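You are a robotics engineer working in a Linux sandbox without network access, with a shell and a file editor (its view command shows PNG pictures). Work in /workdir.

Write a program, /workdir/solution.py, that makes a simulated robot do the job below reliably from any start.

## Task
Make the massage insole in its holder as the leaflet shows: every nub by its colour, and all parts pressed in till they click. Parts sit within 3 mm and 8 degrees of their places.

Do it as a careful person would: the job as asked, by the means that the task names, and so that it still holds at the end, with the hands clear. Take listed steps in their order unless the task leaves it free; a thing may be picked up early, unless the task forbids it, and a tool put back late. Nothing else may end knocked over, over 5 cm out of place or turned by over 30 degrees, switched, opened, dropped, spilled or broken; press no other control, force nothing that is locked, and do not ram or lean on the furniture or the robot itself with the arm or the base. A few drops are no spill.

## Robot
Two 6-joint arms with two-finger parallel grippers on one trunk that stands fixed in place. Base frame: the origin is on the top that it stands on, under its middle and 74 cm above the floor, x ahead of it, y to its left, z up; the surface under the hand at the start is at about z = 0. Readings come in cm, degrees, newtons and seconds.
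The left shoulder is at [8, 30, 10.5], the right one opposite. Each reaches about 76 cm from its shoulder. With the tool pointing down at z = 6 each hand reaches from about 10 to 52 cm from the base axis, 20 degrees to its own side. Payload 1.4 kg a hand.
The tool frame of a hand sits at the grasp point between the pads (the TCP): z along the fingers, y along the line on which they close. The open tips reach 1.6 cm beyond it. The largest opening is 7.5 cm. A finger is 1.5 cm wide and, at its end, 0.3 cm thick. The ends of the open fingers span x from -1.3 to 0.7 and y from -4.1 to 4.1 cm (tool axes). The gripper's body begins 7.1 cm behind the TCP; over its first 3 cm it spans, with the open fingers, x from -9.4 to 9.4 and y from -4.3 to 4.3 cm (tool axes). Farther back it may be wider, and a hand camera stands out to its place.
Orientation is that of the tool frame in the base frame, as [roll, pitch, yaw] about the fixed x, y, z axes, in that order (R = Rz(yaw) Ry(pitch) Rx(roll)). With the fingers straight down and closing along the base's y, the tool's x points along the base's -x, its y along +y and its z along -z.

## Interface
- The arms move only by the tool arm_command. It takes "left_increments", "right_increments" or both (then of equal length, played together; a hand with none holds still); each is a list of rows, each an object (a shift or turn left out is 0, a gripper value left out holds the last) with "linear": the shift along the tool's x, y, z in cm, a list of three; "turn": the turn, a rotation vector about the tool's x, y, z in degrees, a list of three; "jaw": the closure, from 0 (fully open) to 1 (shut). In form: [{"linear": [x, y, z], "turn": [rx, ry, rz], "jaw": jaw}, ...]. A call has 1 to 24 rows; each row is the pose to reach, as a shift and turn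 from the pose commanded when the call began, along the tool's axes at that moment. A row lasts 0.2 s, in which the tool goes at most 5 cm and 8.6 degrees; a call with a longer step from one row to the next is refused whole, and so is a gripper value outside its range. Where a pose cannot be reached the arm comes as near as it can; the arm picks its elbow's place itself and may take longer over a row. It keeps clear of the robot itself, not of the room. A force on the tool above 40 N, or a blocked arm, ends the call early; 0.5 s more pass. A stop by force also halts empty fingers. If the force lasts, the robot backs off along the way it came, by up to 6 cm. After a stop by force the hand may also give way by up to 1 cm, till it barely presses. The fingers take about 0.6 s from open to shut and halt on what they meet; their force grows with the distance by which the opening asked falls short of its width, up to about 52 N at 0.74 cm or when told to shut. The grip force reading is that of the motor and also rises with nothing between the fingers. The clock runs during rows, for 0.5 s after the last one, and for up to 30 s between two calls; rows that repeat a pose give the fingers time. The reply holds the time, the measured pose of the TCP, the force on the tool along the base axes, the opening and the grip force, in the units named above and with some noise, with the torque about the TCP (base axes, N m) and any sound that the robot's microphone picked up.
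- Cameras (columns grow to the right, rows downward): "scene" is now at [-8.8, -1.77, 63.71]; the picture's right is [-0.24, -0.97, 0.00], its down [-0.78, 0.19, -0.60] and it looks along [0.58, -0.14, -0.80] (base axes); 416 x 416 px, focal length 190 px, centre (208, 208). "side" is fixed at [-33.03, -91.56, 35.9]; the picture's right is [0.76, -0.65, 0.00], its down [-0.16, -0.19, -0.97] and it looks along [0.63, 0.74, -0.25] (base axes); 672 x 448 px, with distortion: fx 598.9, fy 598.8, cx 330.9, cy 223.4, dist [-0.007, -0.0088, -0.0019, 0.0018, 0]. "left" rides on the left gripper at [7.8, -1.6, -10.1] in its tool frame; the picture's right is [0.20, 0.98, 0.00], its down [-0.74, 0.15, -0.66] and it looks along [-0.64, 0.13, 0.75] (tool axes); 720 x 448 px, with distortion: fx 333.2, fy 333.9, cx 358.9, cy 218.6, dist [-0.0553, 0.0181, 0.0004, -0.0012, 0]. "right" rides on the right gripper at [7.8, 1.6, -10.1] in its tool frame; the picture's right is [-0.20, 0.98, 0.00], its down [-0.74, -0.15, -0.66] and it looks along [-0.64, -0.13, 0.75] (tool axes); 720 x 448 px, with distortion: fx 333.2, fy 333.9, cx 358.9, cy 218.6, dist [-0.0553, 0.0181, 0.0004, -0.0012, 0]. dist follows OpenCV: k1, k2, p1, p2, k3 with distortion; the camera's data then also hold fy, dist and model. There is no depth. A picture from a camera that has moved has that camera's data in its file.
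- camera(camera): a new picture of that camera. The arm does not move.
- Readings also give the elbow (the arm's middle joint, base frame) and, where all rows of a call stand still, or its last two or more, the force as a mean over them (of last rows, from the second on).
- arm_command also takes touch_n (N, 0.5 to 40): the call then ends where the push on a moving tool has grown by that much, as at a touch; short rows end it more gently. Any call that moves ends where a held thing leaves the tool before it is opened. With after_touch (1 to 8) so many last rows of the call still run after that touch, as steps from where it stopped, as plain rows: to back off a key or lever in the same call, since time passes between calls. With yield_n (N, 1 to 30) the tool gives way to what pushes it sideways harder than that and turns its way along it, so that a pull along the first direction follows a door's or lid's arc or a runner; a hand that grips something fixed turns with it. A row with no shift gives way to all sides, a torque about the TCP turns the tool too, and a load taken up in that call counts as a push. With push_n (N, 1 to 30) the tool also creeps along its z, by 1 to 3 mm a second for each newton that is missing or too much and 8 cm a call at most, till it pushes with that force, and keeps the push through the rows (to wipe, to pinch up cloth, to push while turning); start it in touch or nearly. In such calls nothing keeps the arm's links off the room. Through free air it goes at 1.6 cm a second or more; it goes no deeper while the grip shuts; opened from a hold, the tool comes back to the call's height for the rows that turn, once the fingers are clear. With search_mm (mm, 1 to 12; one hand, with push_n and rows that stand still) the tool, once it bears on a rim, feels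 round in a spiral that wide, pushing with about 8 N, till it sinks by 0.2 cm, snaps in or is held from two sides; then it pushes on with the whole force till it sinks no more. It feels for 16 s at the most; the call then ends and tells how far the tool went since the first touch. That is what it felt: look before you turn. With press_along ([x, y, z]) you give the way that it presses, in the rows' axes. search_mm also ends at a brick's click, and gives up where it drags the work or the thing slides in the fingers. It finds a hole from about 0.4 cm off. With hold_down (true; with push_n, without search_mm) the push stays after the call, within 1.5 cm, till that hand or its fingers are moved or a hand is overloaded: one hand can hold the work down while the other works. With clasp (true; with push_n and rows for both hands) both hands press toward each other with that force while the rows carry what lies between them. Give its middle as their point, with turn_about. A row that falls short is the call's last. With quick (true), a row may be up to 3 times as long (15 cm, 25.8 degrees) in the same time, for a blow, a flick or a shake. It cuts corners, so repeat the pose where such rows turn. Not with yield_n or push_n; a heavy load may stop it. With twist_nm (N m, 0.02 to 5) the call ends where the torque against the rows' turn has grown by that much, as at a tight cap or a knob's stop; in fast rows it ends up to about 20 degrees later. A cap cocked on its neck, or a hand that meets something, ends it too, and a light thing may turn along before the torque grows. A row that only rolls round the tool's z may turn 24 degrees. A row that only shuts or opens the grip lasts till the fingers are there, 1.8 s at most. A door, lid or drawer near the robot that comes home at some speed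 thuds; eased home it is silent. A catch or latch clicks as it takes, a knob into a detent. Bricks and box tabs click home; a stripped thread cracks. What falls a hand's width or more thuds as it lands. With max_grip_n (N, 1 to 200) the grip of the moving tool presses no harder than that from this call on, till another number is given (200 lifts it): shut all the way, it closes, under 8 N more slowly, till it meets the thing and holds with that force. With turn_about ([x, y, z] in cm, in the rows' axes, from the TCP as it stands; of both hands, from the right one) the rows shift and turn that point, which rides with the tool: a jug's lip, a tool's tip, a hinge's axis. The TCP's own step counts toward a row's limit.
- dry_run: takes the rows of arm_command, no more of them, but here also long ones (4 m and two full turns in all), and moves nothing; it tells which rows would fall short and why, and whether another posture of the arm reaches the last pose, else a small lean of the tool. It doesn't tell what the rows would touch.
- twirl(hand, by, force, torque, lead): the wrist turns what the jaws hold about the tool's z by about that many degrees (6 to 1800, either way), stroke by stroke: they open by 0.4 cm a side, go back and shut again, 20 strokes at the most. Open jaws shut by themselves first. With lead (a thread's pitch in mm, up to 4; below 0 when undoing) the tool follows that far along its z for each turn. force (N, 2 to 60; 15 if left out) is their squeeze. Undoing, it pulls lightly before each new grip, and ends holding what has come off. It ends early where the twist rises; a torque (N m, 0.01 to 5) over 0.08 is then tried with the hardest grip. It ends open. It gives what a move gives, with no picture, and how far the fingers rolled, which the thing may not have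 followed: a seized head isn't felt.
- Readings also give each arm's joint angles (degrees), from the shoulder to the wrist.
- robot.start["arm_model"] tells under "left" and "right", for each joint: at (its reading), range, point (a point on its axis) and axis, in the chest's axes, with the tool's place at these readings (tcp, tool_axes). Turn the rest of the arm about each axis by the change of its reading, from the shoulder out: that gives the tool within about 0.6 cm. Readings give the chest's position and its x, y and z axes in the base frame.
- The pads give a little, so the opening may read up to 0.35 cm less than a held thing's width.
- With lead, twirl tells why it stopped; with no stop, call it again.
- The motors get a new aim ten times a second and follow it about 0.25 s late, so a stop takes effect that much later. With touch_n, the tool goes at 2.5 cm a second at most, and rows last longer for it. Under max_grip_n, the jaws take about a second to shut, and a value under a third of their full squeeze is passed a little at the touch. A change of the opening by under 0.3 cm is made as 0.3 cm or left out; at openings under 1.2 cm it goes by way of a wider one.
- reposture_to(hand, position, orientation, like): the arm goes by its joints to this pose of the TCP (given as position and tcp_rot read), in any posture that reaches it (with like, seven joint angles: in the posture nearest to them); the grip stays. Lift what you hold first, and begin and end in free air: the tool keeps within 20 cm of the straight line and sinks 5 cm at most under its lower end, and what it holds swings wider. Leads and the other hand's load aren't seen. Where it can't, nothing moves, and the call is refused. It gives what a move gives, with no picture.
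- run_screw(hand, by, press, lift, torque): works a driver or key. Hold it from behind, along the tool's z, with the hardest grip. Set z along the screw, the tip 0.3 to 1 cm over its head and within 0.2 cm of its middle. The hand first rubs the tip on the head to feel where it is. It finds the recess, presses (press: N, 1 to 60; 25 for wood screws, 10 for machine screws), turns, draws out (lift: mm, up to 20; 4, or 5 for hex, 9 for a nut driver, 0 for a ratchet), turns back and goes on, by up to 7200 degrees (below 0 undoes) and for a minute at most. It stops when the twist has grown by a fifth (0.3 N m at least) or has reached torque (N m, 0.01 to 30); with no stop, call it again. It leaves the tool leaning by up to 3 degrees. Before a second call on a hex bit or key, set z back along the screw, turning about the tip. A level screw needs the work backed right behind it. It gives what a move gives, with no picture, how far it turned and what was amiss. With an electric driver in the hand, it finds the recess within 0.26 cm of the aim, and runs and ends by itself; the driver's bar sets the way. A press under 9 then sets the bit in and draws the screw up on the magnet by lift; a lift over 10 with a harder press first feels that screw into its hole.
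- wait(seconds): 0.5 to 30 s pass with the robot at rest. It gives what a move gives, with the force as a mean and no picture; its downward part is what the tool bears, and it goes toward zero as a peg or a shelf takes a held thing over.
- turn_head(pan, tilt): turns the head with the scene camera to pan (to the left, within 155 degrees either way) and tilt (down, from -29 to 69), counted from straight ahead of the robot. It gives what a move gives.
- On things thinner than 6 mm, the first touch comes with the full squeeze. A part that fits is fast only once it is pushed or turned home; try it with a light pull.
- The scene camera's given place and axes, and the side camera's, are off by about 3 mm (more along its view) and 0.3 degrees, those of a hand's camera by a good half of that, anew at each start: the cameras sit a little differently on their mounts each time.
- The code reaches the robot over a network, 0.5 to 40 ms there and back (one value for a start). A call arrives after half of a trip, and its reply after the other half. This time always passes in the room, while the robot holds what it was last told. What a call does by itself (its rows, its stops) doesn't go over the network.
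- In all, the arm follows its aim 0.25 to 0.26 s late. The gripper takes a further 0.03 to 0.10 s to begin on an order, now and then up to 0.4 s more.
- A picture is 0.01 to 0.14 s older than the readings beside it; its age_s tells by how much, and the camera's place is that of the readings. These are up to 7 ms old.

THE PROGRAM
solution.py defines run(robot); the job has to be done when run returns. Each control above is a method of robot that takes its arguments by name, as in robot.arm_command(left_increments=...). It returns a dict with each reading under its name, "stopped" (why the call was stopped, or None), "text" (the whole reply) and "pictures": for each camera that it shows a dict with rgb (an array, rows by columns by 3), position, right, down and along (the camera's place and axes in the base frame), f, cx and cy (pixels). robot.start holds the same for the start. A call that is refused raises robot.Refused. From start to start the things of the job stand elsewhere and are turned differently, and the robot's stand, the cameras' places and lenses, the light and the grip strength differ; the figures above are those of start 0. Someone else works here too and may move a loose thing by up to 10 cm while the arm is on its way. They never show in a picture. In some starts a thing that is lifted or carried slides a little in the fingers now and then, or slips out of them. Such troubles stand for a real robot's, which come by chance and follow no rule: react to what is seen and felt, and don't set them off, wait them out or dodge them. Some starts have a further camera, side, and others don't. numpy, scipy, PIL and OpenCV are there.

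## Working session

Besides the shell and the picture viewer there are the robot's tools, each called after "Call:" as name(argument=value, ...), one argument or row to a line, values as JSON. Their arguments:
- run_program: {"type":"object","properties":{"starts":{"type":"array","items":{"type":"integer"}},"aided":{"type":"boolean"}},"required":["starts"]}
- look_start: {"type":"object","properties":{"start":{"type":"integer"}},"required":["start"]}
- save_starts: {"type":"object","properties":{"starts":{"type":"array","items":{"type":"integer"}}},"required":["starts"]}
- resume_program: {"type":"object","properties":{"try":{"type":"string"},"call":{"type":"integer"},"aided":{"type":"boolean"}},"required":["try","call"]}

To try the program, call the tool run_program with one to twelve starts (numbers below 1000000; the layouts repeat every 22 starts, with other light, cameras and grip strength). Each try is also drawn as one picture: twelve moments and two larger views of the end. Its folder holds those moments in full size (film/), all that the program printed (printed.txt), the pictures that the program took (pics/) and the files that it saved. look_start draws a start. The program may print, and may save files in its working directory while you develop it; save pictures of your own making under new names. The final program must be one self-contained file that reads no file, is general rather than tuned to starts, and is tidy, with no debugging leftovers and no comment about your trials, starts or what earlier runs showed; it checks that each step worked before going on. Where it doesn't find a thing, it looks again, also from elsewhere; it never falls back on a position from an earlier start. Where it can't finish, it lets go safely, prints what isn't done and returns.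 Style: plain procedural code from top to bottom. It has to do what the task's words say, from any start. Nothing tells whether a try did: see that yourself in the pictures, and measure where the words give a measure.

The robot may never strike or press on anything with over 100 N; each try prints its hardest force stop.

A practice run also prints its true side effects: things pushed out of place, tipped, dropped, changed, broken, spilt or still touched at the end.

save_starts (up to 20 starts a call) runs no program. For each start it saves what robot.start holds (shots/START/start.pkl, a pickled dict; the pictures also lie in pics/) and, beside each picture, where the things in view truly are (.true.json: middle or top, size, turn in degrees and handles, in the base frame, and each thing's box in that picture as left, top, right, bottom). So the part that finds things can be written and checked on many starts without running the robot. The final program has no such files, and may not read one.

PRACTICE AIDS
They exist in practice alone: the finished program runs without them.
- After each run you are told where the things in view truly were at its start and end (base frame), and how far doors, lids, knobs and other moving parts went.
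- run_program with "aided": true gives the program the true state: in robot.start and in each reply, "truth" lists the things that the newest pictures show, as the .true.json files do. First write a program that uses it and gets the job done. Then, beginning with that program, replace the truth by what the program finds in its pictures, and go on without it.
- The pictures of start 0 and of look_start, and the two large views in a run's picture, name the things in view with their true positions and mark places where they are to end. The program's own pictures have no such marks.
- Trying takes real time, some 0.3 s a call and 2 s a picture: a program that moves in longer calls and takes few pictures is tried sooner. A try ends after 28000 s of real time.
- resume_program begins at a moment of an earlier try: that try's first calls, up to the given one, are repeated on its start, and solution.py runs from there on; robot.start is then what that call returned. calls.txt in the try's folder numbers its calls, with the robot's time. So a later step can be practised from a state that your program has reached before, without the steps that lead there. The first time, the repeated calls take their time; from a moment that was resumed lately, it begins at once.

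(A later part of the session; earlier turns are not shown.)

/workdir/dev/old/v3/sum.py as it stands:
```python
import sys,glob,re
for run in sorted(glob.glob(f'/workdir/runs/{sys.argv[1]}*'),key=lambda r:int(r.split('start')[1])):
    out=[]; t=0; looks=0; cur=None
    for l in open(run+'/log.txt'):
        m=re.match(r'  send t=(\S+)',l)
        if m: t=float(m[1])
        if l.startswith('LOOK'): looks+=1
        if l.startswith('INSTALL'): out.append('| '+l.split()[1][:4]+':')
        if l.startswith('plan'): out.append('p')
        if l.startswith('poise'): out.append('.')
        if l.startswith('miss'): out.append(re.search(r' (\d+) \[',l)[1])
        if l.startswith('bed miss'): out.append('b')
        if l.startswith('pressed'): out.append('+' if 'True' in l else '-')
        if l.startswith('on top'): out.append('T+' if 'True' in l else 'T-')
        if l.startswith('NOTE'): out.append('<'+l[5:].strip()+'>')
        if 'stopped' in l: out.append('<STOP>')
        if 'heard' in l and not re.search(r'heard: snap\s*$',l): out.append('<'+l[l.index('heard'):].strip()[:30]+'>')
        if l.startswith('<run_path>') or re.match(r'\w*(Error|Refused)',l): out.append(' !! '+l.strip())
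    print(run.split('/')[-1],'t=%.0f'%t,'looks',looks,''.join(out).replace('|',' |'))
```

```bash
cd /workdir/dev; python3 sum.py 024 | sed 's/<lost in hand>/h/g; s/<slid[^>]*>/~/g'; grep -n "^scan\|INSTALL\|NOTE lost at\|^plan\|pressed\|on top" /workdir/runs/024_start8/log.txt | cut -c1-200
```

```text
024_start7 t=436 looks 64 pppb..b.b[0.24 0.17 0.32] | blac:pp0..1<heard: pop>+ | heel:ppp0....1....2+ | arch:pp0....1....2+ | blac:p0..1+ | blac:p0.1+ | blac:p0..1+ | blue:p0..1+ | blue:p0....1+ | blue:p0...1+ | yell:p0..1+ | yell:p0..1+ | yell:p0...1.2+
024_start8 t=1176 looks 175 ppph~bb.b...b[0.43 0.24 0.16] | blac:ppp0..1+ | heel:pp0....1+ | arch:pp0....1+ | blac:pp0....1...h2..3.4+ | blac:p0....1<heard: pop>-T+ | blac:p<lost at [ 35.32 -13.11   1.84]>SSSsSSu0...h10....1.2....3....4....5.60.1....2..3....4....5....6SST+ | blue:p0....h1+ | blue:ppp0....h1+ | blue:<lost at [ 26.99 -19.16   1.8 ]>SSSsSSu~0..12....34....560....12....34....560..12...34...5.6SST+ | yell:p0....1....h2+ | yell:p0...h1+ | yell:<lost at [ 26.98 -19.15   1.8 ]>SSSsSSu0....1....2....3..4....56-T+
024_start27 t=536 looks 68 pppb...b.b[0.12 0.26 0.18] | blac:ppp0...h1.2+ | heel:pp~0...1+ | arch:pp0....1+ | blac:pp0....1+ | blac:pp0...h1<heard: pop>-T+ | blac:p0...1+ | blue:p0....h1+ | blue:p0....h1+ | blue:pp0....1+ | yell:p0....h1+ | yell:p0..h1+ | yell:p0....1...2....h3+
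024_start30 t=579 looks 79 ppph~bb.b....b....b.b[0.43 0.24 0.23] | blac:ppp0....h1....2+ | heel:pp0..1+ | arch:p<lost at [35.  39.4  1.8]>SSp0....1+ | blac:p0...1+ | blac:pp0....1.h2+ | blac:p0.1+ | blue:p0....1..h2+ | blue:p0...1..h2+ | blue:p0..1+ | yell:p0....1....h2+ | yell:p0....h1....h2+ | yell:p0....h1+
024_start39 t=471 looks 67 pppb...b.b...b.b....b[0.22 0.43 0.28] | blac:pp0..1+ | heel:ppp0..12+ | arch:pp0.1+ | blac:p0..1+ | blac:p0..1+ | blac:p~0..~1.2+ | blue:p0....1.2+ | blue:p0..1+ | blue:p0....1+ | yell:p0....1+ | yell:p0....1+ | yell:p0...~1<heard: pop>+
024_start41 t=423 looks 66 pppb.b[0.16 0.21 0.2 ] | blac:pp0..1+ | heel:ppp0..12+ | arch:pppp00.h1+ | blac:p0...1+ | blac:p0..1+ | blac:p0....h1.2+ | blue:p0..1+ | blue:p0...12+ | blue:p0..1+ | yell:p0...1+ | yell:p0.1+ | yell:p0..1+
12:plan footbed upright left score 13.8 tilt 0 joints [  6.68   0.61 125.03  54.36  90.    -0.72] [ 39.68  18.55 103.06  58.39  90.    26.28]
17:plan footbed upright left score 13.8 tilt 0 joints [  6.68   0.61 125.03  54.36  90.    -0.72] [39.45 20.79 99.99 59.22 90.   22.  ]
22:plan footbed upright left score 13.8 tilt 0 joints [  7.33   2.59 122.99  54.42  90.    -3.15] [39.45 20.79 99.99 59.22 90.   22.  ]
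83:INSTALL black nub
84:plan black nub upright right score 13.5 tilt 0 joints [  9.47 -14.93 138.16  56.76  90.    42.47] [ 65.27  50.23  50.78  78.99  90.   -50.36]
90:plan black nub upright right score 13.6 tilt 0 joints [  9.47 -14.93 138.16  56.76  90.    42.47] [ 66.03  50.06  51.08  78.86  90.   -35.88]
95:plan black nub upright right score 13.8 tilt 3 joints [ 21.72  14.09 108.83  54.1   89.65  -6.67] [62.16 48.71 52.99 75.31 90.27  5.24]
132:pressed black nub True
133:INSTALL heel cushion
134:plan heel cushion upright left score 13.6 tilt 0 joints [-21.3   -3.68 128.94  54.73  90.   -36.3 ] [ 46.19   9.91 112.12  57.97  90.    29.81]
141:plan heel cushion upright left score 13.7 tilt 0 joints [-19.71  -1.41 126.79  54.62  90.   -34.1 ] [ 46.19   9.91 112.12  57.97  90.    29.81]
178:pressed heel cushion True
179:INSTALL arch support
180:plan arch support upright left score 13.6 tilt 0 joints [-13.64  19.06 102.85  58.1   90.   -40.64] [36.57 24.61 92.68 62.71 90.   32.08]
185:plan arch support upright left score 13.7 tilt 0 joints [-15.92  23.65  96.42  59.93  90.   -15.1 ] [36.57 24.61 92.68 62.71 90.   32.08]
223:pressed arch support True
224:INSTALL black nub
225:plan black nub upright left score 13.1 tilt 12 joints [64.12 51.1  50.36 66.56 90.76  3.56] [36.98 22.8  94.14 51.07 90.5   2.34]
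231:plan black nub upright right score 13.0 tilt 0 joints [  8.75  -9.85 134.3   55.55  90.    27.57] [45.87 49.53 52.03 78.44 90.   95.46]
308:pressed black nub True
309:INSTALL black nub
310:plan black nub upright left score 13.1 tilt 0 joints [59.27 50.36 52.81 76.83 90.   90.14] [33.35 43.24 63.1  73.67 90.    2.26]
357:pressed black nub False
367:on top 22 True
368:INSTALL black nub
369:plan black nub upright left score 12.3 tilt 21 joints [56.77 51.02 51.36 56.84 93.13  8.19] [28.58 29.05 85.83 44.37 93.31  8.67]
386:NOTE lost at [ 35.32 -13.11   1.84]
398:scan black nub [ 0.05  0.25 -0.75 -0.7  -0.74 -0.78 -0.7  -0.72 -0.72 -0.68 -0.79 -0.73] [46.01 -6.43  0.7 ] slant 81 heading 59
409:scan black nub [ 0.33  0.57  0.28  0.38  0.22  0.21  0.16  0.19 -0.53 -0.58 -0.51 -0.54] [43.39 -1.49  0.7 ] slant 92 heading 14
421:scan black nub [ 0.32  0.62  0.32  0.33  0.33  0.62  0.29  0.63 -0.01 -0.03 -0.09 -0.02] [43.19 -1.32  0.58] slant 92 heading 15
422:plan black nub shifting left score 3.3 tilt 10 joints [38.81 54.22 48.98 70.84 98.04 53.22] [ 31.45  10.28 112.75  48.07  94.58  26.99]
448:scan black nub [ 0.19  0.32  0.37  0.56 -0.62 -0.65 -0.01  0.21 -0.    0.2  -0.85 -0.83] [31.22 13.65  2.71] slant 94 heading -3
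460:scan black nub [ 0.34  0.58  0.34  0.29 -0.03 -0.01 -0.05 -0.   -0.02 -0.02 -0.06 -0.02] [31.21 13.72  2.81] slant 93 heading -3
461:plan black nub upending left score 11.0 tilt 48 joints [ 46.17 -15.53 148.05   8.35 120.39  31.88] [10.12 49.34 66.48 73.78 55.14 73.51]
682:scan black nub [ 0.53  0.42 -0.04  0.04  0.07  0.09 -0.09 -0.08  0.34  0.41 -0.07 -0.  ] [44.86  8.98  3.6 ] slant 3 heading -32
691:scan black nub [ 0.56  0.41  0.31  0.24 -0.42 -0.64 -0.02 -0.01  0.56  0.35  0.56  0.34] [44.85  9.04  3.7 ] slant 1 heading -54
701:on top 22 True
702:INSTALL blue nub
703:plan blue nub upright right score 12.5 tilt 18 joints [ 13.62 -12.98 135.95  39.71  94.99  15.58] [48.63 46.74 56.31 59.12 87.51 -7.68]
747:pressed blue nub True
748:INSTALL blue nub
749:plan blue nub upright right score 12.1 tilt 24 joints [  9.82  -9.98 134.81  31.18  89.09  -2.03] [49.33 47.65 55.76 52.73 87.36 -5.95]
756:plan blue nub upright right score 12.1 tilt 24 joints [  9.82  -9.98 134.81  31.18  89.09  -2.03] [49.33 47.65 55.76 52.73 87.36 -5.95]
762:plan blue nub upright right score 12.1 tilt 24 joints [ 10.05  -9.9  134.75  31.18  88.86  -2.56] [49.33 47.65 55.76 52.73 87.36 -5.95]
802:pressed blue nub True
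803:INSTALL blue nub
804:NOTE lost at [ 26.99 -19.16   1.8 ]
814:scan blue nub [-0.04 -0.   -0.03 -0.02  0.    0.    0.    0.    0.    0.    0.    0.  ] [ 15.99 -25.16   0.6 ] slant 0 heading -180
823:scan blue nub [ 0.49  0.54 -0.02 -0.03 -0.04 -0.01 -0.08 -0.   -0.03 -0.    0.48  0.54] [27.69 -4.97 -0.09] slant 84 heading 45
837:scan blue nub [0.45 0.7  0.44 0.31 0.43 0.45 0.45 0.34 0.47 0.7  0.45 0.64] [27.03 -5.57  0.49] slant 91 heading 47
838:plan blue nub shifting right score 2.9 tilt 20 joints [ 49.45   6.98 122.8   30.24  90.99   2.71] [ 63.4   49.82  52.59  69.52 108.36  65.75]
865:scan blue nub [ 0.35  0.58  0.35  0.58 -0.02 -0.01 -0.66 -0.72 -0.52 -0.53 -0.02 -0.  ] [30.1  13.67  2.24] slant 91 heading -5
877:scan blue nub [ 0.28  0.6   0.3   0.6   0.29  0.6   0.04  0.22  0.04  0.6  -0.04  0.57] [29.76 13.51  2.45] slant 91 heading -4
878:plan blue nub upending right score 11.0 tilt 48 joints [ 72.85  41.81  73.25  50.43 136.27  70.28] [30.92 55.75 54.74 80.23 55.43 71.55]
1116:scan blue nub [ 0.54  0.41 -0.5  -0.67 -0.51 -0.54 -0.03 -0.02 -0.47 -0.58 -0.02 -0.02] [36.48  4.04  3.46] slant 4 heading 70
1125:scan blue nub [ 0.55  0.36 -0.05 -0.02 -0.02 -0.02  0.55  0.33 -0.07 -0.01  0.55  0.31] [36.65  3.86  3.44] slant 2 heading 159
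1137:on top 22 True
1138:INSTALL yellow nub
1139:plan yellow nub upright right score 12.2 tilt 18 joints [ 39.14 -22.81 142.17  46.88 101.72  39.68] [51.99 48.48 53.23 60.34 88.56 -4.42]
1194:pressed yellow nub True
1195:INSTALL yellow nub
1196:plan yellow nub upright right score 13.1 tilt 12 joints [ 27.58  -6.38 130.2   44.18  90.02   0.1 ] [45.19 49.12 51.67 67.24 90.76  3.58]
1234:pressed yellow nub True
1235:INSTALL yellow nub
1236:NOTE lost at [ 26.98 -19.15   1.8 ]
1246:scan yellow nub [-0.02 -0.    0.03  0.01  0.01 -1.    0.    0.    0.    0.    0.    0.  ] [ 32.94 -13.63   2.01] slant 2 heading 157
1255:scan yellow nub [ 0.33  0.49 -0.59 -0.51 -0.02 -0.01 -0.    0.03  0.31  0.5   0.38  0.46] [44.92 -6.42  0.37] slant 82 heading 75
1268:scan yellow nub [ 0.31  0.57  0.31  0.27  0.27  0.58  0.04  0.03 -0.01 -0.01 -0.01 -0.01] [44.65 -6.5   0.59] slant 92 heading 86
1269:plan yellow nub shifting right score 2.9 tilt 20 joints [ 29.4   37.57  78.51  52.56  73.43 -54.83] [ 63.07  49.96  52.35  69.35 108.24  64.87]
1295:scan yellow nub [ 0.42  0.65  0.42  0.46 -0.    0.13 -0.01  0.04 -0.04 -0.05 -1.05 -1.02] [29.92 13.39  2.36] slant 90 heading -4
1307:scan yellow nub [ 0.4   0.66  0.4   0.4   0.4   0.67  0.4   0.35 -0.05 -0.01 -0.04 -0.05] [29.82 13.18  2.67] slant 90 heading -4
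1308:plan yellow nub upending right score 10.8 tilt 48 joints [ 72.64  40.93  74.76  49.42 136.18  69.78] [27.82 55.6  54.72 68.54 54.02 91.94]
1408:pressed yellow nub False
1420:on top 22 True
```

View /workdir/runs/024_start8/film.png

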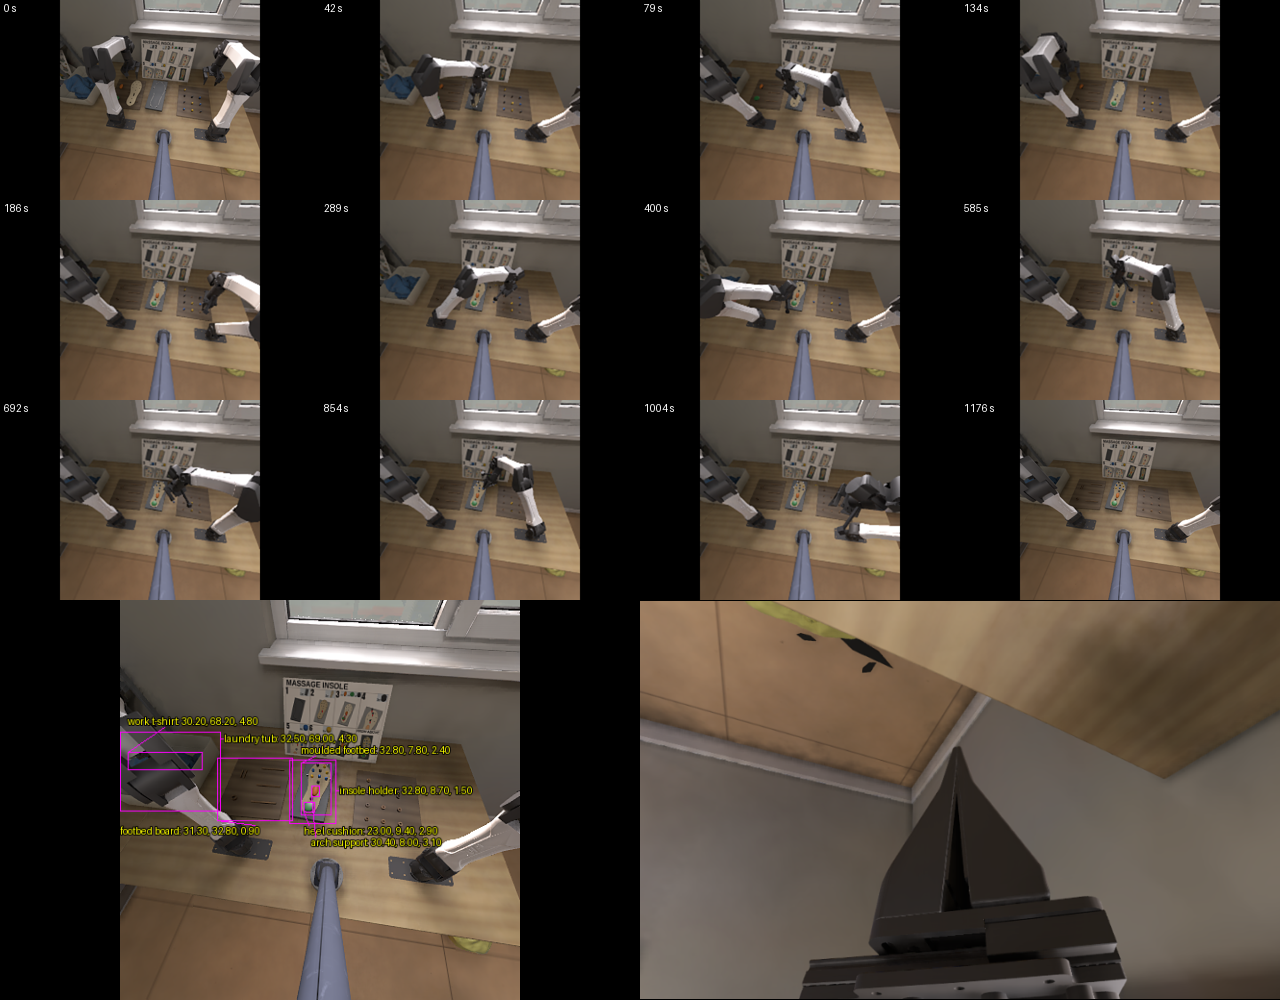

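```bash
cd /workdir/runs; sed -n 368,447p 024_start8/log.txt | cut -c1-290; echo; awk '/INSTALL arch/,/^held/' 024_start30/log.txt | cut -c1-250
```

```text
INSTALL black nub
plan black nub upright left score 12.3 tilt 21 joints [56.77 51.02 51.36 56.84 93.13  8.19] [28.58 29.05 85.83 44.37 93.31  8.67]
  send t=287.1 left 10 None  at [ 34.71 -13.42   8.18] slack [ 0.19  0.82 -0.47 -0.8   0.37 -0.52] F [-2.9, 6.7, -2.6] gap 0.0 3.6  
  send t=287.8 left 1 0.65  at [ 34.9  -13.29   6.14] slack [-0.06 -0.98  1.01 -0.94  0.07 -0.24] F [5.9, -9.5, 2.2] gap 2.6 0.0  
LOOK 40 left
  fit 40 any n 188 share 0.76 at [ 29.1  -18.85   2.11] yaw -3.0 slant 0.4 moved [ 0.4   0.51  0.05 -0.07 -0.22 -0.03] sd [0.   0.01 0.01 0.06 0.06 0.04]
  learn left [-0.02  0.45 -0.62 -2.26  1.15  2.37] left over z 0.20 slant 0.27
  send t=289.4 left 4 None  at [ 35.13 -12.84   3.56] slack [-0.32 -1.4   1.28 -1.11  0.26 -0.46] F [3.6, -5.9, 2.2] gap 2.6 0.1  
  send t=290.2 left 1 None  at [ 35.08 -12.82   4.84] slack [-0.32 -1.33 -0.58  0.31 -0.2  -0.28] F [-1.7, 1.1, -1.9] gap 2.6 0.1  
  send t=291.0 left 1 None  at [ 35.17 -13.02   3.99] slack [-0.42 -1.07  1.08 -0.74  0.12  0.22] F [6.6, -8.7, 2.5] gap 2.6 0.0  
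LOOK 41 left
  fit 41 any n 183 share 0.79 at [ 29.04 -18.81   1.85] yaw -2.9 slant 0.3 moved [-0.04 -0.03 -0.15  0.09 -0.07  0.17] sd [0.   0.01 0.01 0.05 0.05 0.03]
  learn left [-0.02  0.45 -0.59 -2.23  1.14  2.45] left over z 0.03 slant 0.18
  send t=292.6 left 4 1.0 {'max_grip_n': 35} at [ 35.06 -12.94   3.73] slack [-0.17 -0.26 -0.29  0.13  0.04  0.02] F [2.2, -3.2, 0.9] gap 0.0 10.1  
  send t=294.0 left 4 1.0 {'max_grip_n': 35} at [ 35.06 -12.94   3.73] slack [-0.17 -0.26 -0.29  0.13  0.04  0.02] F [1.3, -2.3, 0.1] gap 0.0 10.0  
  send t=295.3 left 4 1.0 {'max_grip_n': 35} at [ 35.06 -12.94   3.73] slack [-0.17 -0.26 -0.29  0.13  0.04  0.02] F [1.1, -1.5, 0.3] gap 0.0 9.7  
  send t=296.3 left 1 0.65  at [ 35.09 -12.94   3.73] slack [-0.11 -0.3  -0.21  0.1   0.16  0.08] F [0.2, 0.3, 0.5] gap 2.6 0.0  
  send t=297.8 left 5 None  at [ 35.14 -12.85   6.58] slack [-0.01  0.95 -1.5   1.07  0.19  0.17] F [-5.7, 10.0, -3.1] gap 2.6 0.0  
NOTE lost at [ 35.32 -13.11   1.84]
  send t=298.9 left 2 None  at [ 35.14 -12.78  10.35] slack [ 0.04 -0.96 -1.47  0.93  0.19  0.05] F [-2.0, 3.4, -3.7] gap 2.6 0.0  
  send t=300.9 left 7 0.0  at [ 27.   -11.16  13.41] slack [ 0.2  -0.68 -0.17  0.58  0.42  0.12] F [0.7, -1.7, -0.4] gap 7.45 0.1  
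LOOK 42 left
  send t=304.7 left 16 0.0  at [35.63 -4.73 14.03] slack [-0.41  0.55 -0.45  0.28 -0.68 -0.47] F [-2.9, 2.4, -1.4] gap 7.45 0.0  
LOOK 43 left
  send t=307.2 left 9 0.0  at [30.71 -7.39 14.79] slack [ 0.08  0.32  0.06 -0.09  0.29  0.3 ] F [-0.4, 2.3, 0.0] gap 7.45 0.1  
LOOK 44 left
  fit 44 bright n 49 share 1.00 at [34.59  7.79  2.97] yaw -4.4 slant 0.1 moved [ 0.38 -0.4   0.27  0.16 -0.33 -0.03] sd [0.12 0.02 0.2  0.72 0.49 0.19]
  learn left [-0.02  0.46 -0.55 -2.24  1.13  2.52] left over z 0.15 slant 0.09
  fit 44 any n 244 share 0.82 at [ 28.82 -18.85   1.8 ] yaw -3.0 slant 0.3 moved [-0.19 -0.05 -0.01  0.19 -0.21 -0.21] sd [0.01 0.01 0.01 0.07 0.05 0.04]
  learn left [-0.02  0.46 -0.55 -2.22  1.08  2.68] left over z 0.01 slant 0.22
scan black nub [ 0.05  0.25 -0.75 -0.7  -0.74 -0.78 -0.7  -0.72 -0.72 -0.68 -0.79 -0.73] [46.01 -6.43  0.7 ] slant 81 heading 59
  send t=315.0 left 9 0.0  at [16.01 -9.11 18.08] slack [ 0.12  0.64 -0.9   0.75  0.41  0.5 ] F [0.3, 3.2, -1.1] gap 7.45 0.1  
LOOK 45 left
  send t=318.9 left 16 0.0  at [35.76  5.16 19.77] slack [-0.21  0.65 -0.77  0.41 -0.56 -0.31] F [-6.3, 2.4, -5.5] gap 7.45 0.0  
LOOK 46 left
  send t=321.4 left 9 0.0  at [24.85 -0.28 21.18] slack [ 0.11 -0.38 -0.83  0.65  0.39  0.37] F [-0.1, 2.7, -3.2] gap 7.45 0.0  
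LOOK 47 left
  fit 47 bright n 146 share 1.00 at [34.62  7.82  2.83] yaw -4.0 slant 0.2 moved [ 0.14  0.02 -0.1   0.16 -0.12  0.18] sd [0.03 0.01 0.04 0.16 0.14 0.1 ]
  learn left [-0.02  0.44 -0.51 -2.25  1.08  2.73] left over z 0.02 slant 0.19
  fit 47 any n 307 share 0.81 at [ 28.91 -18.83   1.73] yaw -2.8 slant 0.2 moved [ 0.11  0.05 -0.08  0.11  0.01  0.01] sd [0.01 0.02 0.02 0.07 0.07 0.05]
  learn left [-0.02  0.45 -0.55 -2.24  1.06  2.86] left over z -0.04 slant 0.16
scan black nub [ 0.33  0.57  0.28  0.38  0.22  0.21  0.16  0.19 -0.53 -0.58 -0.51 -0.54] [43.39 -1.49  0.7 ] slant 92 heading 14
  send t=331.9 left 12 None  at [42.03 -1.26 11.53] slack [-0.27  1.92 -1.73  1.05  0.56  0.57] F [-2.6, 0.9, 0.3] gap 7.45 0.0  
  send t=332.7 left 1 0.0  at [42.03 -1.38  8.66] slack [-0.27 -0.59 -0.07  0.    0.55  0.27] F [7.2, -6.4, 2.6] gap 7.45 0.1  
LOOK 48 left
  send t=333.5 left 1 None  at [42.16 -1.3  11.3 ] slack [-0.16  1.31 -1.16  0.96  0.23  0.24] F [-4.6, 3.3, -2.0] gap 7.45 0.2  
  send t=337.3 left 16 None  at [43.22 -0.12 10.13] slack [-0.28 -0.99 -0.67  0.16 -0.48 -0.51] F [6.1, -5.0, 1.3] gap 7.45 0.1  
  send t=338.1 left 1 0.0  at [43.27 -0.2   9.14] slack [-0.26  0.97  0.47 -0.49 -0.22 -0.24] F [-2.3, 1.7, 1.4] gap 7.45 0.1  
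LOOK 49 left
  send t=340.5 left 9 0.0  at [42.45 -0.46  8.54] slack [ 0.28 -0.64 -0.2  -0.03  0.46  0.63] F [4.8, -3.0, 1.6] gap 7.45 0.0  
LOOK 50 left
  fit 50 bright n 78 share 1.00 at [34.27  7.97  2.81] yaw -4.1 slant 0.3 moved [-0.29  0.16 -0.01 -0.37  0.08 -0.27] sd [0.02 0.02 0.06 0.26 0.22 0.15]
  learn left [-0.02  0.43 -0.54 -2.23  1.07  2.87] left over z 0.02 slant 0.27
scan black nub [ 0.32  0.62  0.32  0.33  0.33  0.62  0.29  0.63 -0.01 -0.03 -0.09 -0.02] [43.19 -1.32  0.58] slant 92 heading 15
plan black nub shifting left score 3.3 tilt 10 joints [38.81 54.22 48.98 70.84 98.04 53.22] [ 31.45  10.28 112.75  48.07  94.58  26.99]
  send t=349.2 left 12 0.65  at [42.92 -1.34  4.16] slack [-0.33  1.22 -1.31  0.66  0.68  0.46] F [-3.3, 1.5, -1.5] gap 2.58 0.1  
LOOK 51 left
  fit 51 black n 65 share 1.00 at [43.79 -1.06  0.49] yaw 9.0 slant 91.5 moved [ 0.08  0.12 -0.11 -0.07  0.26 -0.02] sd [0.04 0.02 0.06 0.5  0.46 0.5 ]
  send t=350.8 left 5 None  at [42.96 -1.2   1.58] slack [-0.47  1.   -0.03 -0.36  0.22 -0.58] F [0.9, -1.2, 2.6] gap 2.58 0.0  
  send t=352.2 left 4 1.0 {'max_grip_n': 35} at [42.89 -1.16  1.64] slack [-0.13  0.27  0.16 -0.45  0.16 -0.08] F [5.9, -4.8, 2.3] gap 1.12 33.3  
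held [-0.7  -0.13  1.28] wanted [-0.44 -0.    1.23]
  send t=353.5 left 4 None  at [42.79 -1.08  4.93] slack [-0.14  0.76 -1.22  0.67  0.13 -0.02] F [-3.9, 3.7, -1.4] gap 1.12 33.2  
  send t=354.4 left 1 None  at [42.69 -0.91  7.37] slack [-0.16 -0.16 -1.68  0.89 -0.33 -0.13] F [7.8, -6.2, 2.4] gap 1.12 33.2  
  send t=356.3 left 7 None  at [31.35 13.56  7.87] slack [-0.34 -0.79  0.71 -0.42 -0.57 -0.51] F [-0.7, -2.1, 0.3] gap 1.12 33.0  
  send t=357.1 left 1 None  at [31.3  13.65  6.13] slack [-0.17  0.76  0.42 -0.38 -0.4  -0.33] F [2.0, -0.9, 1.3] gap 1.12 33.0  
LOOK 52 left
  fit 52 bright n 116 share 1.00 at [34.19  7.85  2.57] yaw -4.0 slant 0.6 moved [-0.07 -0.12 -0.25  0.68  0.24  0.05] sd [0.02 0.01 0.02 0.24 0.09 0.04]
  learn left [-0.02  0.44 -0.72 -2.22  1.04  2.87] left over z -0.14 slant 0.41
  send t=358.8 left 5 None  at [31.21 13.52  3.66] slack [ 0.32  0.8   0.18 -0.35  0.32  0.31] F [-1.7, 2.2, 1.8] gap 1.12 33.2  
  send t=359.7 left 1 0.74  at [31.21 13.61  3.66] slack [ 0.35  0.83  0.15 -0.42  0.15  0.44] F [-0.2, 0.3, 2.4] gap 1.93 0.0  
  send t=361.3 left 5 None  at [31.1  13.58  6.52] slack [ 0.11 -0.75 -0.6   0.32  0.14  0.39] F [0.8, -0.2, -2.3] gap 1.93 0.1  
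  send t=362.2 left 2 None  at [31.03 13.64 10.75] slack [ 0.17 -0.47 -1.17  0.87  0.23  0.43] F [-2.2, 0.9, -3.2] gap 1.93 0.1  
  send t=363.7 left 4 0.0  at [27.28 12.55 16.28] slack [-0.07 -0.37 -0.21  0.08 -0.51  0.15] F [-2.1, 3.3, -2.4] gap 7.45 0.0  
LOOK 53 left
  send t=367.6 left 16 0.0  at [29.33 17.11 15.92] slack [-0.31 -0.51  0.33  0.26 -0.22 -0.51] F [0.0, -1.4, 0.7] gap 7.45 0.0  
LOOK 54 left
  send t=370.0 left 9 0.0  at [27.63 15.25 15.92] slack [ 0.27 -0.37  0.19 -0.16  0.58  0.49] F [0.5, 0.7, 0.9] gap 7.45 0.1  
LOOK 55 left
  fit 55 bright n 222 share 1.00 at [34.19  7.78  2.68] yaw -4.1 slant 0.4 moved [-0.09 -0.01  0.02 -0.09  0.01 -0.06] sd [0.01 0.01 0.02 0.16 0.11 0.05]
  learn left [-0.02  0.43 -0.78 -2.24  1.03  2.85] left over z -0.07 slant 0.26

INSTALL arch support
plan arch support upright left score 13.7 tilt 0 joints [-20.8   20.03 101.51  58.46  90.    12.2 ] [36.9  24.97 92.16 62.87 90.   31.81]
  send t=158.5 left 2 None  at [24.22  9.34 10.95] slack [ 0.01 -0.44 -0.76  0.52  0.29  0.21] F [0.6, 0.3, -3.0] gap 4.65 0.0  
  send t=161.5 left 12 0.0  at [31.48 38.56 16.21] slack [-0.03 -0.68 -0.43  0.5  -0.   -0.07] F [-0.3, -0.9, -1.7] gap 7.5 0.0  
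LOOK 25 left
  fit 25 orange n 22 share 0.37 at [36.45 39.9   1.76] yaw 21.2 slant 0.0 moved [-0.55 -0.1  -0.04 -0.05  0.   -3.76] sd [0.14 0.07 0.19 0.5  0.5  2.33]
  fit 25 orange n 8 share 0.13 at [37.43 40.75  1.83] yaw 53.3 slant 0.0 moved [ 0.43  0.55  0.03 -0.01  0.    0.31] sd [0.12 0.06 0.24 0.5  0.5  1.99]
  send t=164.1 left 9 0.0  at [24.96 26.44 18.51] slack [ 0.16 -0.75  0.64  0.62  0.51  0.45] F [1.8, 1.9, 0.7] gap 7.5 0.1  
LOOK 26 left
  fit 26 orange n 30 share 0.50 at [37.05 39.95  1.72] yaw 19.3 slant 0.2 moved [-0.15  0.15 -0.08 -0.14  0.17 -5.73] sd [0.16 0.21 0.18 0.49 0.49 2.32]
  fit 26 orange n 12 share 0.20 at [37.56 40.53  1.88] yaw 53.2 slant 0.0 moved [ 0.36  0.93  0.08 -0.03  0.03  0.16] sd [0.19 0.23 0.22 0.5  0.5  1.97]
  send t=167.4 left 12 None  at [25.14 53.03 19.1 ] slack [-0.    0.86 -0.86  0.68 -0.44 -0.4 ] F [-0.9, -1.9, -3.1] gap 7.5 0.0  
survey arch support 0.69 [35.  39.4  1.8] -27
  send t=169.8 left 7 0.0  at [28.59 36.68 18.3 ] slack [ 0.39 -0.01  0.16  0.58  0.3   0.56] F [0.6, 0.8, 0.0] gap 7.5 0.0  
LOOK 27 left
  fit 27 orange n 36 share 0.60 at [37.53 39.79  1.95] yaw -12.1 slant 0.1 moved [ 0.53 -0.01  0.15  0.06 -0.07  6.88] sd [0.12 0.08 0.2  0.5  0.49 1.03]
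  fit 27 orange n 15 share 0.25 at [36.41 40.57  1.82] yaw -55.7 slant 0.1 moved [-0.59  0.37  0.02  0.06 -0.01 -0.67] sd [0.16 0.06 0.23 0.5  0.5  1.93]
  send t=172.5 left 8 0.0  at [18.35 41.83 18.55] slack [-0.29 -0.48  0.54 -0.17 -0.59 -0.68] F [2.3, 0.2, 2.0] gap 7.5 0.1  
LOOK 28 left
  fit 28 orange n 22 share 0.37 at [36.22 40.24  1.86] yaw -21.2 slant 0.0 moved [ 0.22  0.24  0.06  0.01 -0.04  3.85] sd [0.32 0.05 0.2  0.5  0.48 2.39]
  fit 28 orange n 9 share 0.15 at [37.68 39.28  1.93] yaw -54.9 slant 0.0 moved [ 0.88 -0.52  0.13  0.03 -0.02  0.1 ] sd [0.34 0.05 0.22 0.49 0.49 2.28]
NOTE lost at [35.  39.4  1.8]
  send t=176.3 left 15 0.0  at [32.69 34.67 16.15] slack [-0.05  0.59 -0.49  0.35  0.28  0.13] F [-5.4, 0.8, -3.1] gap 7.5 0.1  
LOOK 29 left
  send t=180.2 left 16 0.0  at [31.19 40.39 16.43] slack [-0.4   0.44 -0.62  0.44 -0.59 -0.56] F [-2.1, -1.5, -1.9] gap 7.5 0.1  
LOOK 30 left
  send t=182.6 left 9 0.0  at [31.53 37.84 16.34] slack [ 0.38 -0.72  0.69 -0.31  0.5   0.77] F [2.5, 2.1, 1.3] gap 7.5 0.1  
LOOK 31 left
scan arch support [0.25 0.22 0.18 0.19 0.25 0.22] [37.13 39.96  2.39] slant 2 heading 55
  send t=188.8 left 9 None  at [37.46 40.93 11.21] slack [-0.4   1.04 -0.93  0.41 -0.66  0.39] F [-2.9, -1.0, -0.6] gap 7.5 0.1  
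  send t=189.5 left 1 0.0  at [37.48 40.92  9.58] slack [-0.25  1.13 -0.66  0.45 -0.27  0.44] F [2.1, 0.9, 1.8] gap 7.5 0.0  
LOOK 32 left
  send t=193.4 left 16 0.0  at [38.23 39.64  9.45] slack [ 0.29 -0.88  0.52 -0.39  0.49 -0.61] F [0.9, 0.9, 0.1] gap 7.5 0.1  
LOOK 33 left
  send t=195.8 left 9 0.0  at [38.07 40.49  9.83] slack [-0.2   0.52 -0.55  0.19 -0.43  0.71] F [-4.2, -1.6, -0.9] gap 7.5 0.0  
LOOK 34 left
scan arch support [0.22 0.22 0.22 0.23 0.   0.21] [36.93 40.08  2.64] slant 4 heading 116
plan arch support upright left score 13.7 tilt 0 joints [-16.07  23.6   95.8   60.6   90.   -14.92] [36.9  24.97 92.16 62.87 90.   31.81]
  send t=199.8 left 5 0.39  at [36.94 40.02  6.02] slack [ 0.3  -0.91  0.71 -0.74 -0.21 -0.49] F [3.6, 1.6, -0.7] gap 4.71 0.1  
LOOK 35 left
  fit 35 orange n 59 share 0.98 at [37.1  40.02  1.99] yaw 0.4 slant 0.1 moved [ 0.19 -0.09 -0.1   0.02  0.08 -0.79] sd [0.02 0.01 0.03 0.47 0.43 0.27]
  send t=201.2 left 4 None  at [37.14 40.05  3.91] slack [ 0.34  0.76  0.44 -0.45  0.39 -0.43] F [-0.3, 0.5, 1.7] gap 4.71 0.1  
  send t=203.1 left 4 1.0 {'max_grip_n': 35} at [37.06 40.04  3.85] slack [ 0.09  0.27 -0.1  -0.05  0.08 -0.04] F [0.3, 0.7, -0.5] gap 2.34 29.5  
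held [-0.04 -0.03  1.86] wanted [0.1  0.   1.82]
```

```bash
cd /workdir/dev; ls; wc -l p*.py tail.py; cat build.sh; cat p0_head.py p1_geom.py
```

```text
a3.py
a4.py
a5.py
aik.py
build.sh
c1.py
cam.py
core.py
d1.py
d2.py
d3.py
d4.py
d5.py
d6.py
e1.py
e2.py
e3.py
ed.py
ex1.py
ex10.py
ex2.py
ex3.py
ex4.py
ex5.py
ex6.py
ex7.py
ex8.py
ex9.py
f1.py
f2.py
f3.py
f4.py
fit0.py
fits.pkl
footba.pkl
footmean.npy
footmodel.npz
h1.py
k2.py
k3.py
k4.py
kin.py
l1.py
l2.py
lf.py
lf2.py
lib0.py
loose.py
m1.py
m2.py
m3.py
m4.py
m5.py
m6.py
model2.pkl
models.pkl
mont.py
n1.py
n2.py
o1.py
obs.pkl
old
p0_head.py
p1_geom.py
p2_vision.py
p3_arm.py
p4_things.py
p5_grips.py
p6_steps.py
plot.py
q1.py
q2.py
q3.py
q4.py
q5.py
r1.py
r2.py
s1.py
s2.py
seated.pkl
show.py
sum.py
t1.py
tail.py
z1.py
z2.py
z3.py
z4.py
   73 p0_head.py
   87 p1_geom.py
  336 p2_vision.py
  280 p3_arm.py
  122 p4_things.py
  195 p5_grips.py
  277 p6_steps.py
   12 plot.py
   43 tail.py
 1425 total
#!/bin/bash
# build.sh [extra files...]: the parts, then the extra files
cd /workdir/dev; cat p[0-9]_*.py "$@" > ../solution.py; python3 -m py_compile ../solution.py && wc -l ../solution.py
"""Assemble the massage insole in its holder, in the order of the leaflet.

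Lengths are in cm and angles in degrees. A pose is a 4 x 4 matrix in the base frame.
"""
import re
from contextlib import suppress
from copy import copy
from dataclasses import dataclass
from itertools import product
from types import SimpleNamespace

import cv2
import numpy as np
from scipy.interpolate import CubicSpline
from scipy.ndimage import gaussian_filter1d
from scipy.spatial.transform import Rotation

# The footbed, in its own frame: x toward the toes, z = 0 on its upper face.
OUTLINE = [(12.65, 0.53), (12.15, 2.09), (10.99, 3.26), (9.25, 4.07), (7.41, 4.56), (5.45, 4.59), (3.25, 4.21),
           (0.98, 3.74), (-1.05, 3.46), (-2.94, 3.47), (-5.05, 3.8), (-7.33, 4.2), (-9.6, 4.18), (-11.53, 3.23),
           (-12.64, 1.35), (-12.13, -0.54), (-10.6, -1.8), (-8.5, -2.31), (-6.11, -2.5), (-4.02, -2.82),
           (-2.01, -3.32), (0.49, -3.99), (2.61, -4.43), (4.2, -4.61), (5.96, -4.59), (8.37, -4.08),
           (10.7, -2.87), (12.28, -1.23)]
HEEL_HOLE, ARCH_SLOT = (-9.88, 1.02), (-2.46, 0.13)
NUB_HOLES = [(-6.38, 0.78), (1.84, -0.19), (7.86, 0.11), (10.68, 1.77), (4.85, -0.16), (7.57, 3.11), (4.14, -3.11),
             (4.36, 2.81), (7.35, -2.92), (10.46, -1.25)]
FOOTBED_THICKNESS = 0.8
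HOLDER_RIM = [(-14.2, -5.6, 0), (13.95, -5.6, 0), (13.95, 7.2, 0), (-14.2, 7.2, 0)]
WAIST, WAIST_YAW = (-4.6, 0.5), -10.4
LEDGES = [(-3.0, 5.4, -0.2), (-6.5, -4.25, -0.2)]  # where a nub can lie on the holder, beside the footbed

# The nub board, and profiles of (radius, height) with 0 where a part rests.
SOCKETS = [(x, y) for y in (-6, 0, 6) for x in (-6, 0, 6)] + [(12, 6)]
BOARD_RIM = [(-11.4, -13.77, -0.8), (17.22, -13.77, -0.8), (17.22, 10.87, -0.8), (-11.4, 10.87, -0.8)]
SOCKET = [(0.75, -0.9), (0.75, 0.0)]
NUB = [(0.607, 0.0), (0.607, 0.6), (0.59, 0.83), (0.54, 0.97), (0.45, 1.08), (0.32, 1.15), (0.14, 1.2)]
HEEL = [(1.99, 0.0), (1.99, 0.45), (1.97, 0.64), (1.92, 0.75), (1.84, 0.82), (1.72, 0.87), (1.56, 0.9)]
ARCH = [(1.27, 0.0), (1.27, 0.66), (1.21, 0.83), (1.07, 0.97), (0.84, 1.07), (0.53, 1.15), (0.0, 1.21)]
NUB_STEM, HEEL_STEM, ARCH_STEM = [(0.27, 0), (0.27, -0.55), (0.17, -0.7)], [(0.58, 0), (0.58, -0.7)], [(0.38, 0), (0.38, -0.7)]
ARCH_STRETCH, STEM, MIDDLE = 1.82, 0.7, 0.55

# Colours as log(red / blue), log(green / blue), and the mix of red, green and blue in which each shade stands out.
COLOURS = {'black': (0.0, 0.0), 'blue': (-1.0, -0.45), 'yellow': (1.3, 1.1)}
SHADES = {'bright': (0.33, 0.33, 0.33), 'black': (-0.33, -0.33, -0.33), 'blue': (-0.7, 0.0, 0.7),
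          'yellow': (0.3, 0.5, -0.8), 'orange': (0.9, -0.9, 0.0), 'green': (-0.9, 0.9, 0.0)}

# Heights above the table.
HOLDER_TOP, RAIL_TOP, SOCKET_TOP, BOARD_TOP = 2.0, 1.7, 1.8, 1.0

# How far ahead the work may lie.
TABLE_DEPTH = 54

# The arms.
SIDES = {'left': 1, 'right': -1}
UPPER_ARM, FOREARM, WRIST, ELBOW_STRAIGHT = 26.4, 25.22, 7.48, 13.76
TCP_FROM_WRIST = np.array([4.4, 0.0, 16.5])
JOINT_LOW = np.array([-140, -85, 15, -87, 5, -115])
JOINT_HIGH = np.array([140, 115, 170, 87, 175, 115])

PARK_HEIGHT, PARK_RADIUS, PARK_SWING = 19.0, 30.0, 50.0

RAKE = 48

LAG = np.array([0.28, 0.45, 0.62, 0.48, 0.45, 0.38])
STIFFNESS = np.array([1.4, 1.4, 1.4, 0.175, 0.175, 0.175])

# The left hand's camera (its right, down and along as columns) and the open fingers' outline, in the tool frame.
CAMERA_PLACE = (7.77, -1.62, -10.1)
CAMERA_AXES = [[0.203, -0.7383, -0.6432], [0.9792, 0.1531, 0.1333], [0.0, -0.6569, 0.754]]
FINGER = [(0.31, 6.41, -4.55), (0.78, 4.42, -1.4), (0.73, 3.96, 1.39), (0.53, 3.76, 1.55), (-0.55, 3.7, 1.38),
          (-4.42, 3.83, -3.44)]
FINGER_ROOT = [(1.4, 6.0, -6.8), (1.6, 3.75, -6.0), (-4.6, 3.75, -6.0)]
FINGER_CORNER = (0.62, 0.0, 1.58)

# ---------------------------------------------------------------- poses and kinematics

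def pose(place=(0, 0, 0), turn=(0, 0, 0)):
    result = np.eye(4)
    result[:3, :3] = cv2.Rodrigues(np.radians(np.asarray(turn, float)))[0]
    result[:3, 3] = place
    return result


def flat(x, y, z, yaw):
    return pose((x, y, z), (0, 0, yaw))


def apply(frame, points):
    return np.asarray(points, float) @ frame[:3, :3].T + frame[:3, 3]


def nudged(frame, change):
    """The frame shifted by change[:3] and turned about its own origin by change[3:], in base axes."""
    result = pose(frame[:3, 3] + change[:3], change[3:])
    result[:3, :3] = result[:3, :3] @ frame[:3, :3]
    return result


def raised(frame, height):
    return pose((0, 0, height)) @ frame


def difference(goal, start):
    """The change that nudges start onto goal."""
    turn = Rotation.from_matrix(goal[:3, :3] @ start[:3, :3].T).as_rotvec(degrees=True)
    return np.r_[goal[:3, 3] - start[:3, 3], turn]


def yaw_of(frame):
    return np.degrees(np.arctan2(frame[1, 0], frame[0, 0]))


def heading_of(frame):
    """Which way the stem of a part points that lies on its side."""
    return np.degrees(np.arctan2(-frame[1, 2], -frame[0, 2]))


def slant_of(frame):
    return np.degrees(np.arccos(np.clip(frame[2, 2], -1, 1)))


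def levelled(frame):
    return flat(*frame[:3, 3], yaw_of(frame))


def hand_pose(point, yaw, tilt, tool_point=(0, 0, 0)):
    """Fingers down, then tilted forward; the given point of the tool lies at point."""
    return flat(*point, yaw) @ pose(turn=(0, 180 - tilt, 0)) @ pose(-np.asarray(tool_point, float))


def forward(side, joints):
    links = [((6, 30 * side, 10.5), (0, 0, -side), 0), ((2, 0, 0), (0, 1, 0), 0),
             ((0, 0, UPPER_ARM), (0, 1, 0), -ELBOW_STRAIGHT), ((0, 0, FOREARM), (0, 1, 0), ELBOW_STRAIGHT),
             ((0, 0, WRIST), (-side, 0, 0), -90), ((0, 0, 0), (0, 0, -side), 0)]
    frame = np.eye(4)
    for (place, axis, zero), angle in zip(links, joints):
        frame = frame @ pose(place, np.multiply(axis, angle + zero))
    return frame @ pose(TCP_FROM_WRIST)


def inverse(side, tool):
    """Joint angles for a tool pose, elbow up. Out of reach, the elbow comes out straight."""
    wrist = apply(tool, -TCP_FROM_WRIST) - (6, 30 * side, 10.5)
    swing = np.arctan2(wrist[1], wrist[0])
    outward, sideways = np.array([np.cos(swing), np.sin(swing), 0]), np.array([-np.sin(swing), np.cos(swing), 0])
    tool_x, tool_z = tool[:3, 0], tool[:3, 2]
    pitch = np.arctan2(tool_z @ outward, -tool_z[2])
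    out, up = wrist @ outward - 2 - WRIST * np.sin(pitch), wrist[2] + WRIST * np.cos(pitch)
    bend = np.arccos(np.clip((out ** 2 + up ** 2 - UPPER_ARM ** 2 - FOREARM ** 2) / (2 * UPPER_ARM * FOREARM), -1, 1))
    lean = np.arctan2(out, up) - np.arctan2(FOREARM * np.sin(bend), UPPER_ARM + FOREARM * np.cos(bend))
    ahead = outward * np.cos(pitch) + (0, 0, np.sin(pitch))
    roll = np.arctan2(np.cross(ahead, tool_x) @ tool_z, -ahead @ tool_x)
    angles = [-side * swing, lean, bend, np.pi - pitch - lean - bend, side * np.arcsin(tool_z @ sideways), side * roll]
    return np.degrees(angles) + (0, 0, ELBOW_STRAIGHT, -ELBOW_STRAIGHT, 90, 0)


def jacobian(side, joints, point=(0, 0, 0)):
    """How a point of the tool shifts and turns for each degree of each joint."""
    frames = [forward(side, joints + 0.01 * unit) @ pose(point) for unit in np.vstack([np.zeros(6), np.eye(6)])]
    return np.array([difference(frame, frames[0]) / 0.01 for frame in frames[1:]]).T
```

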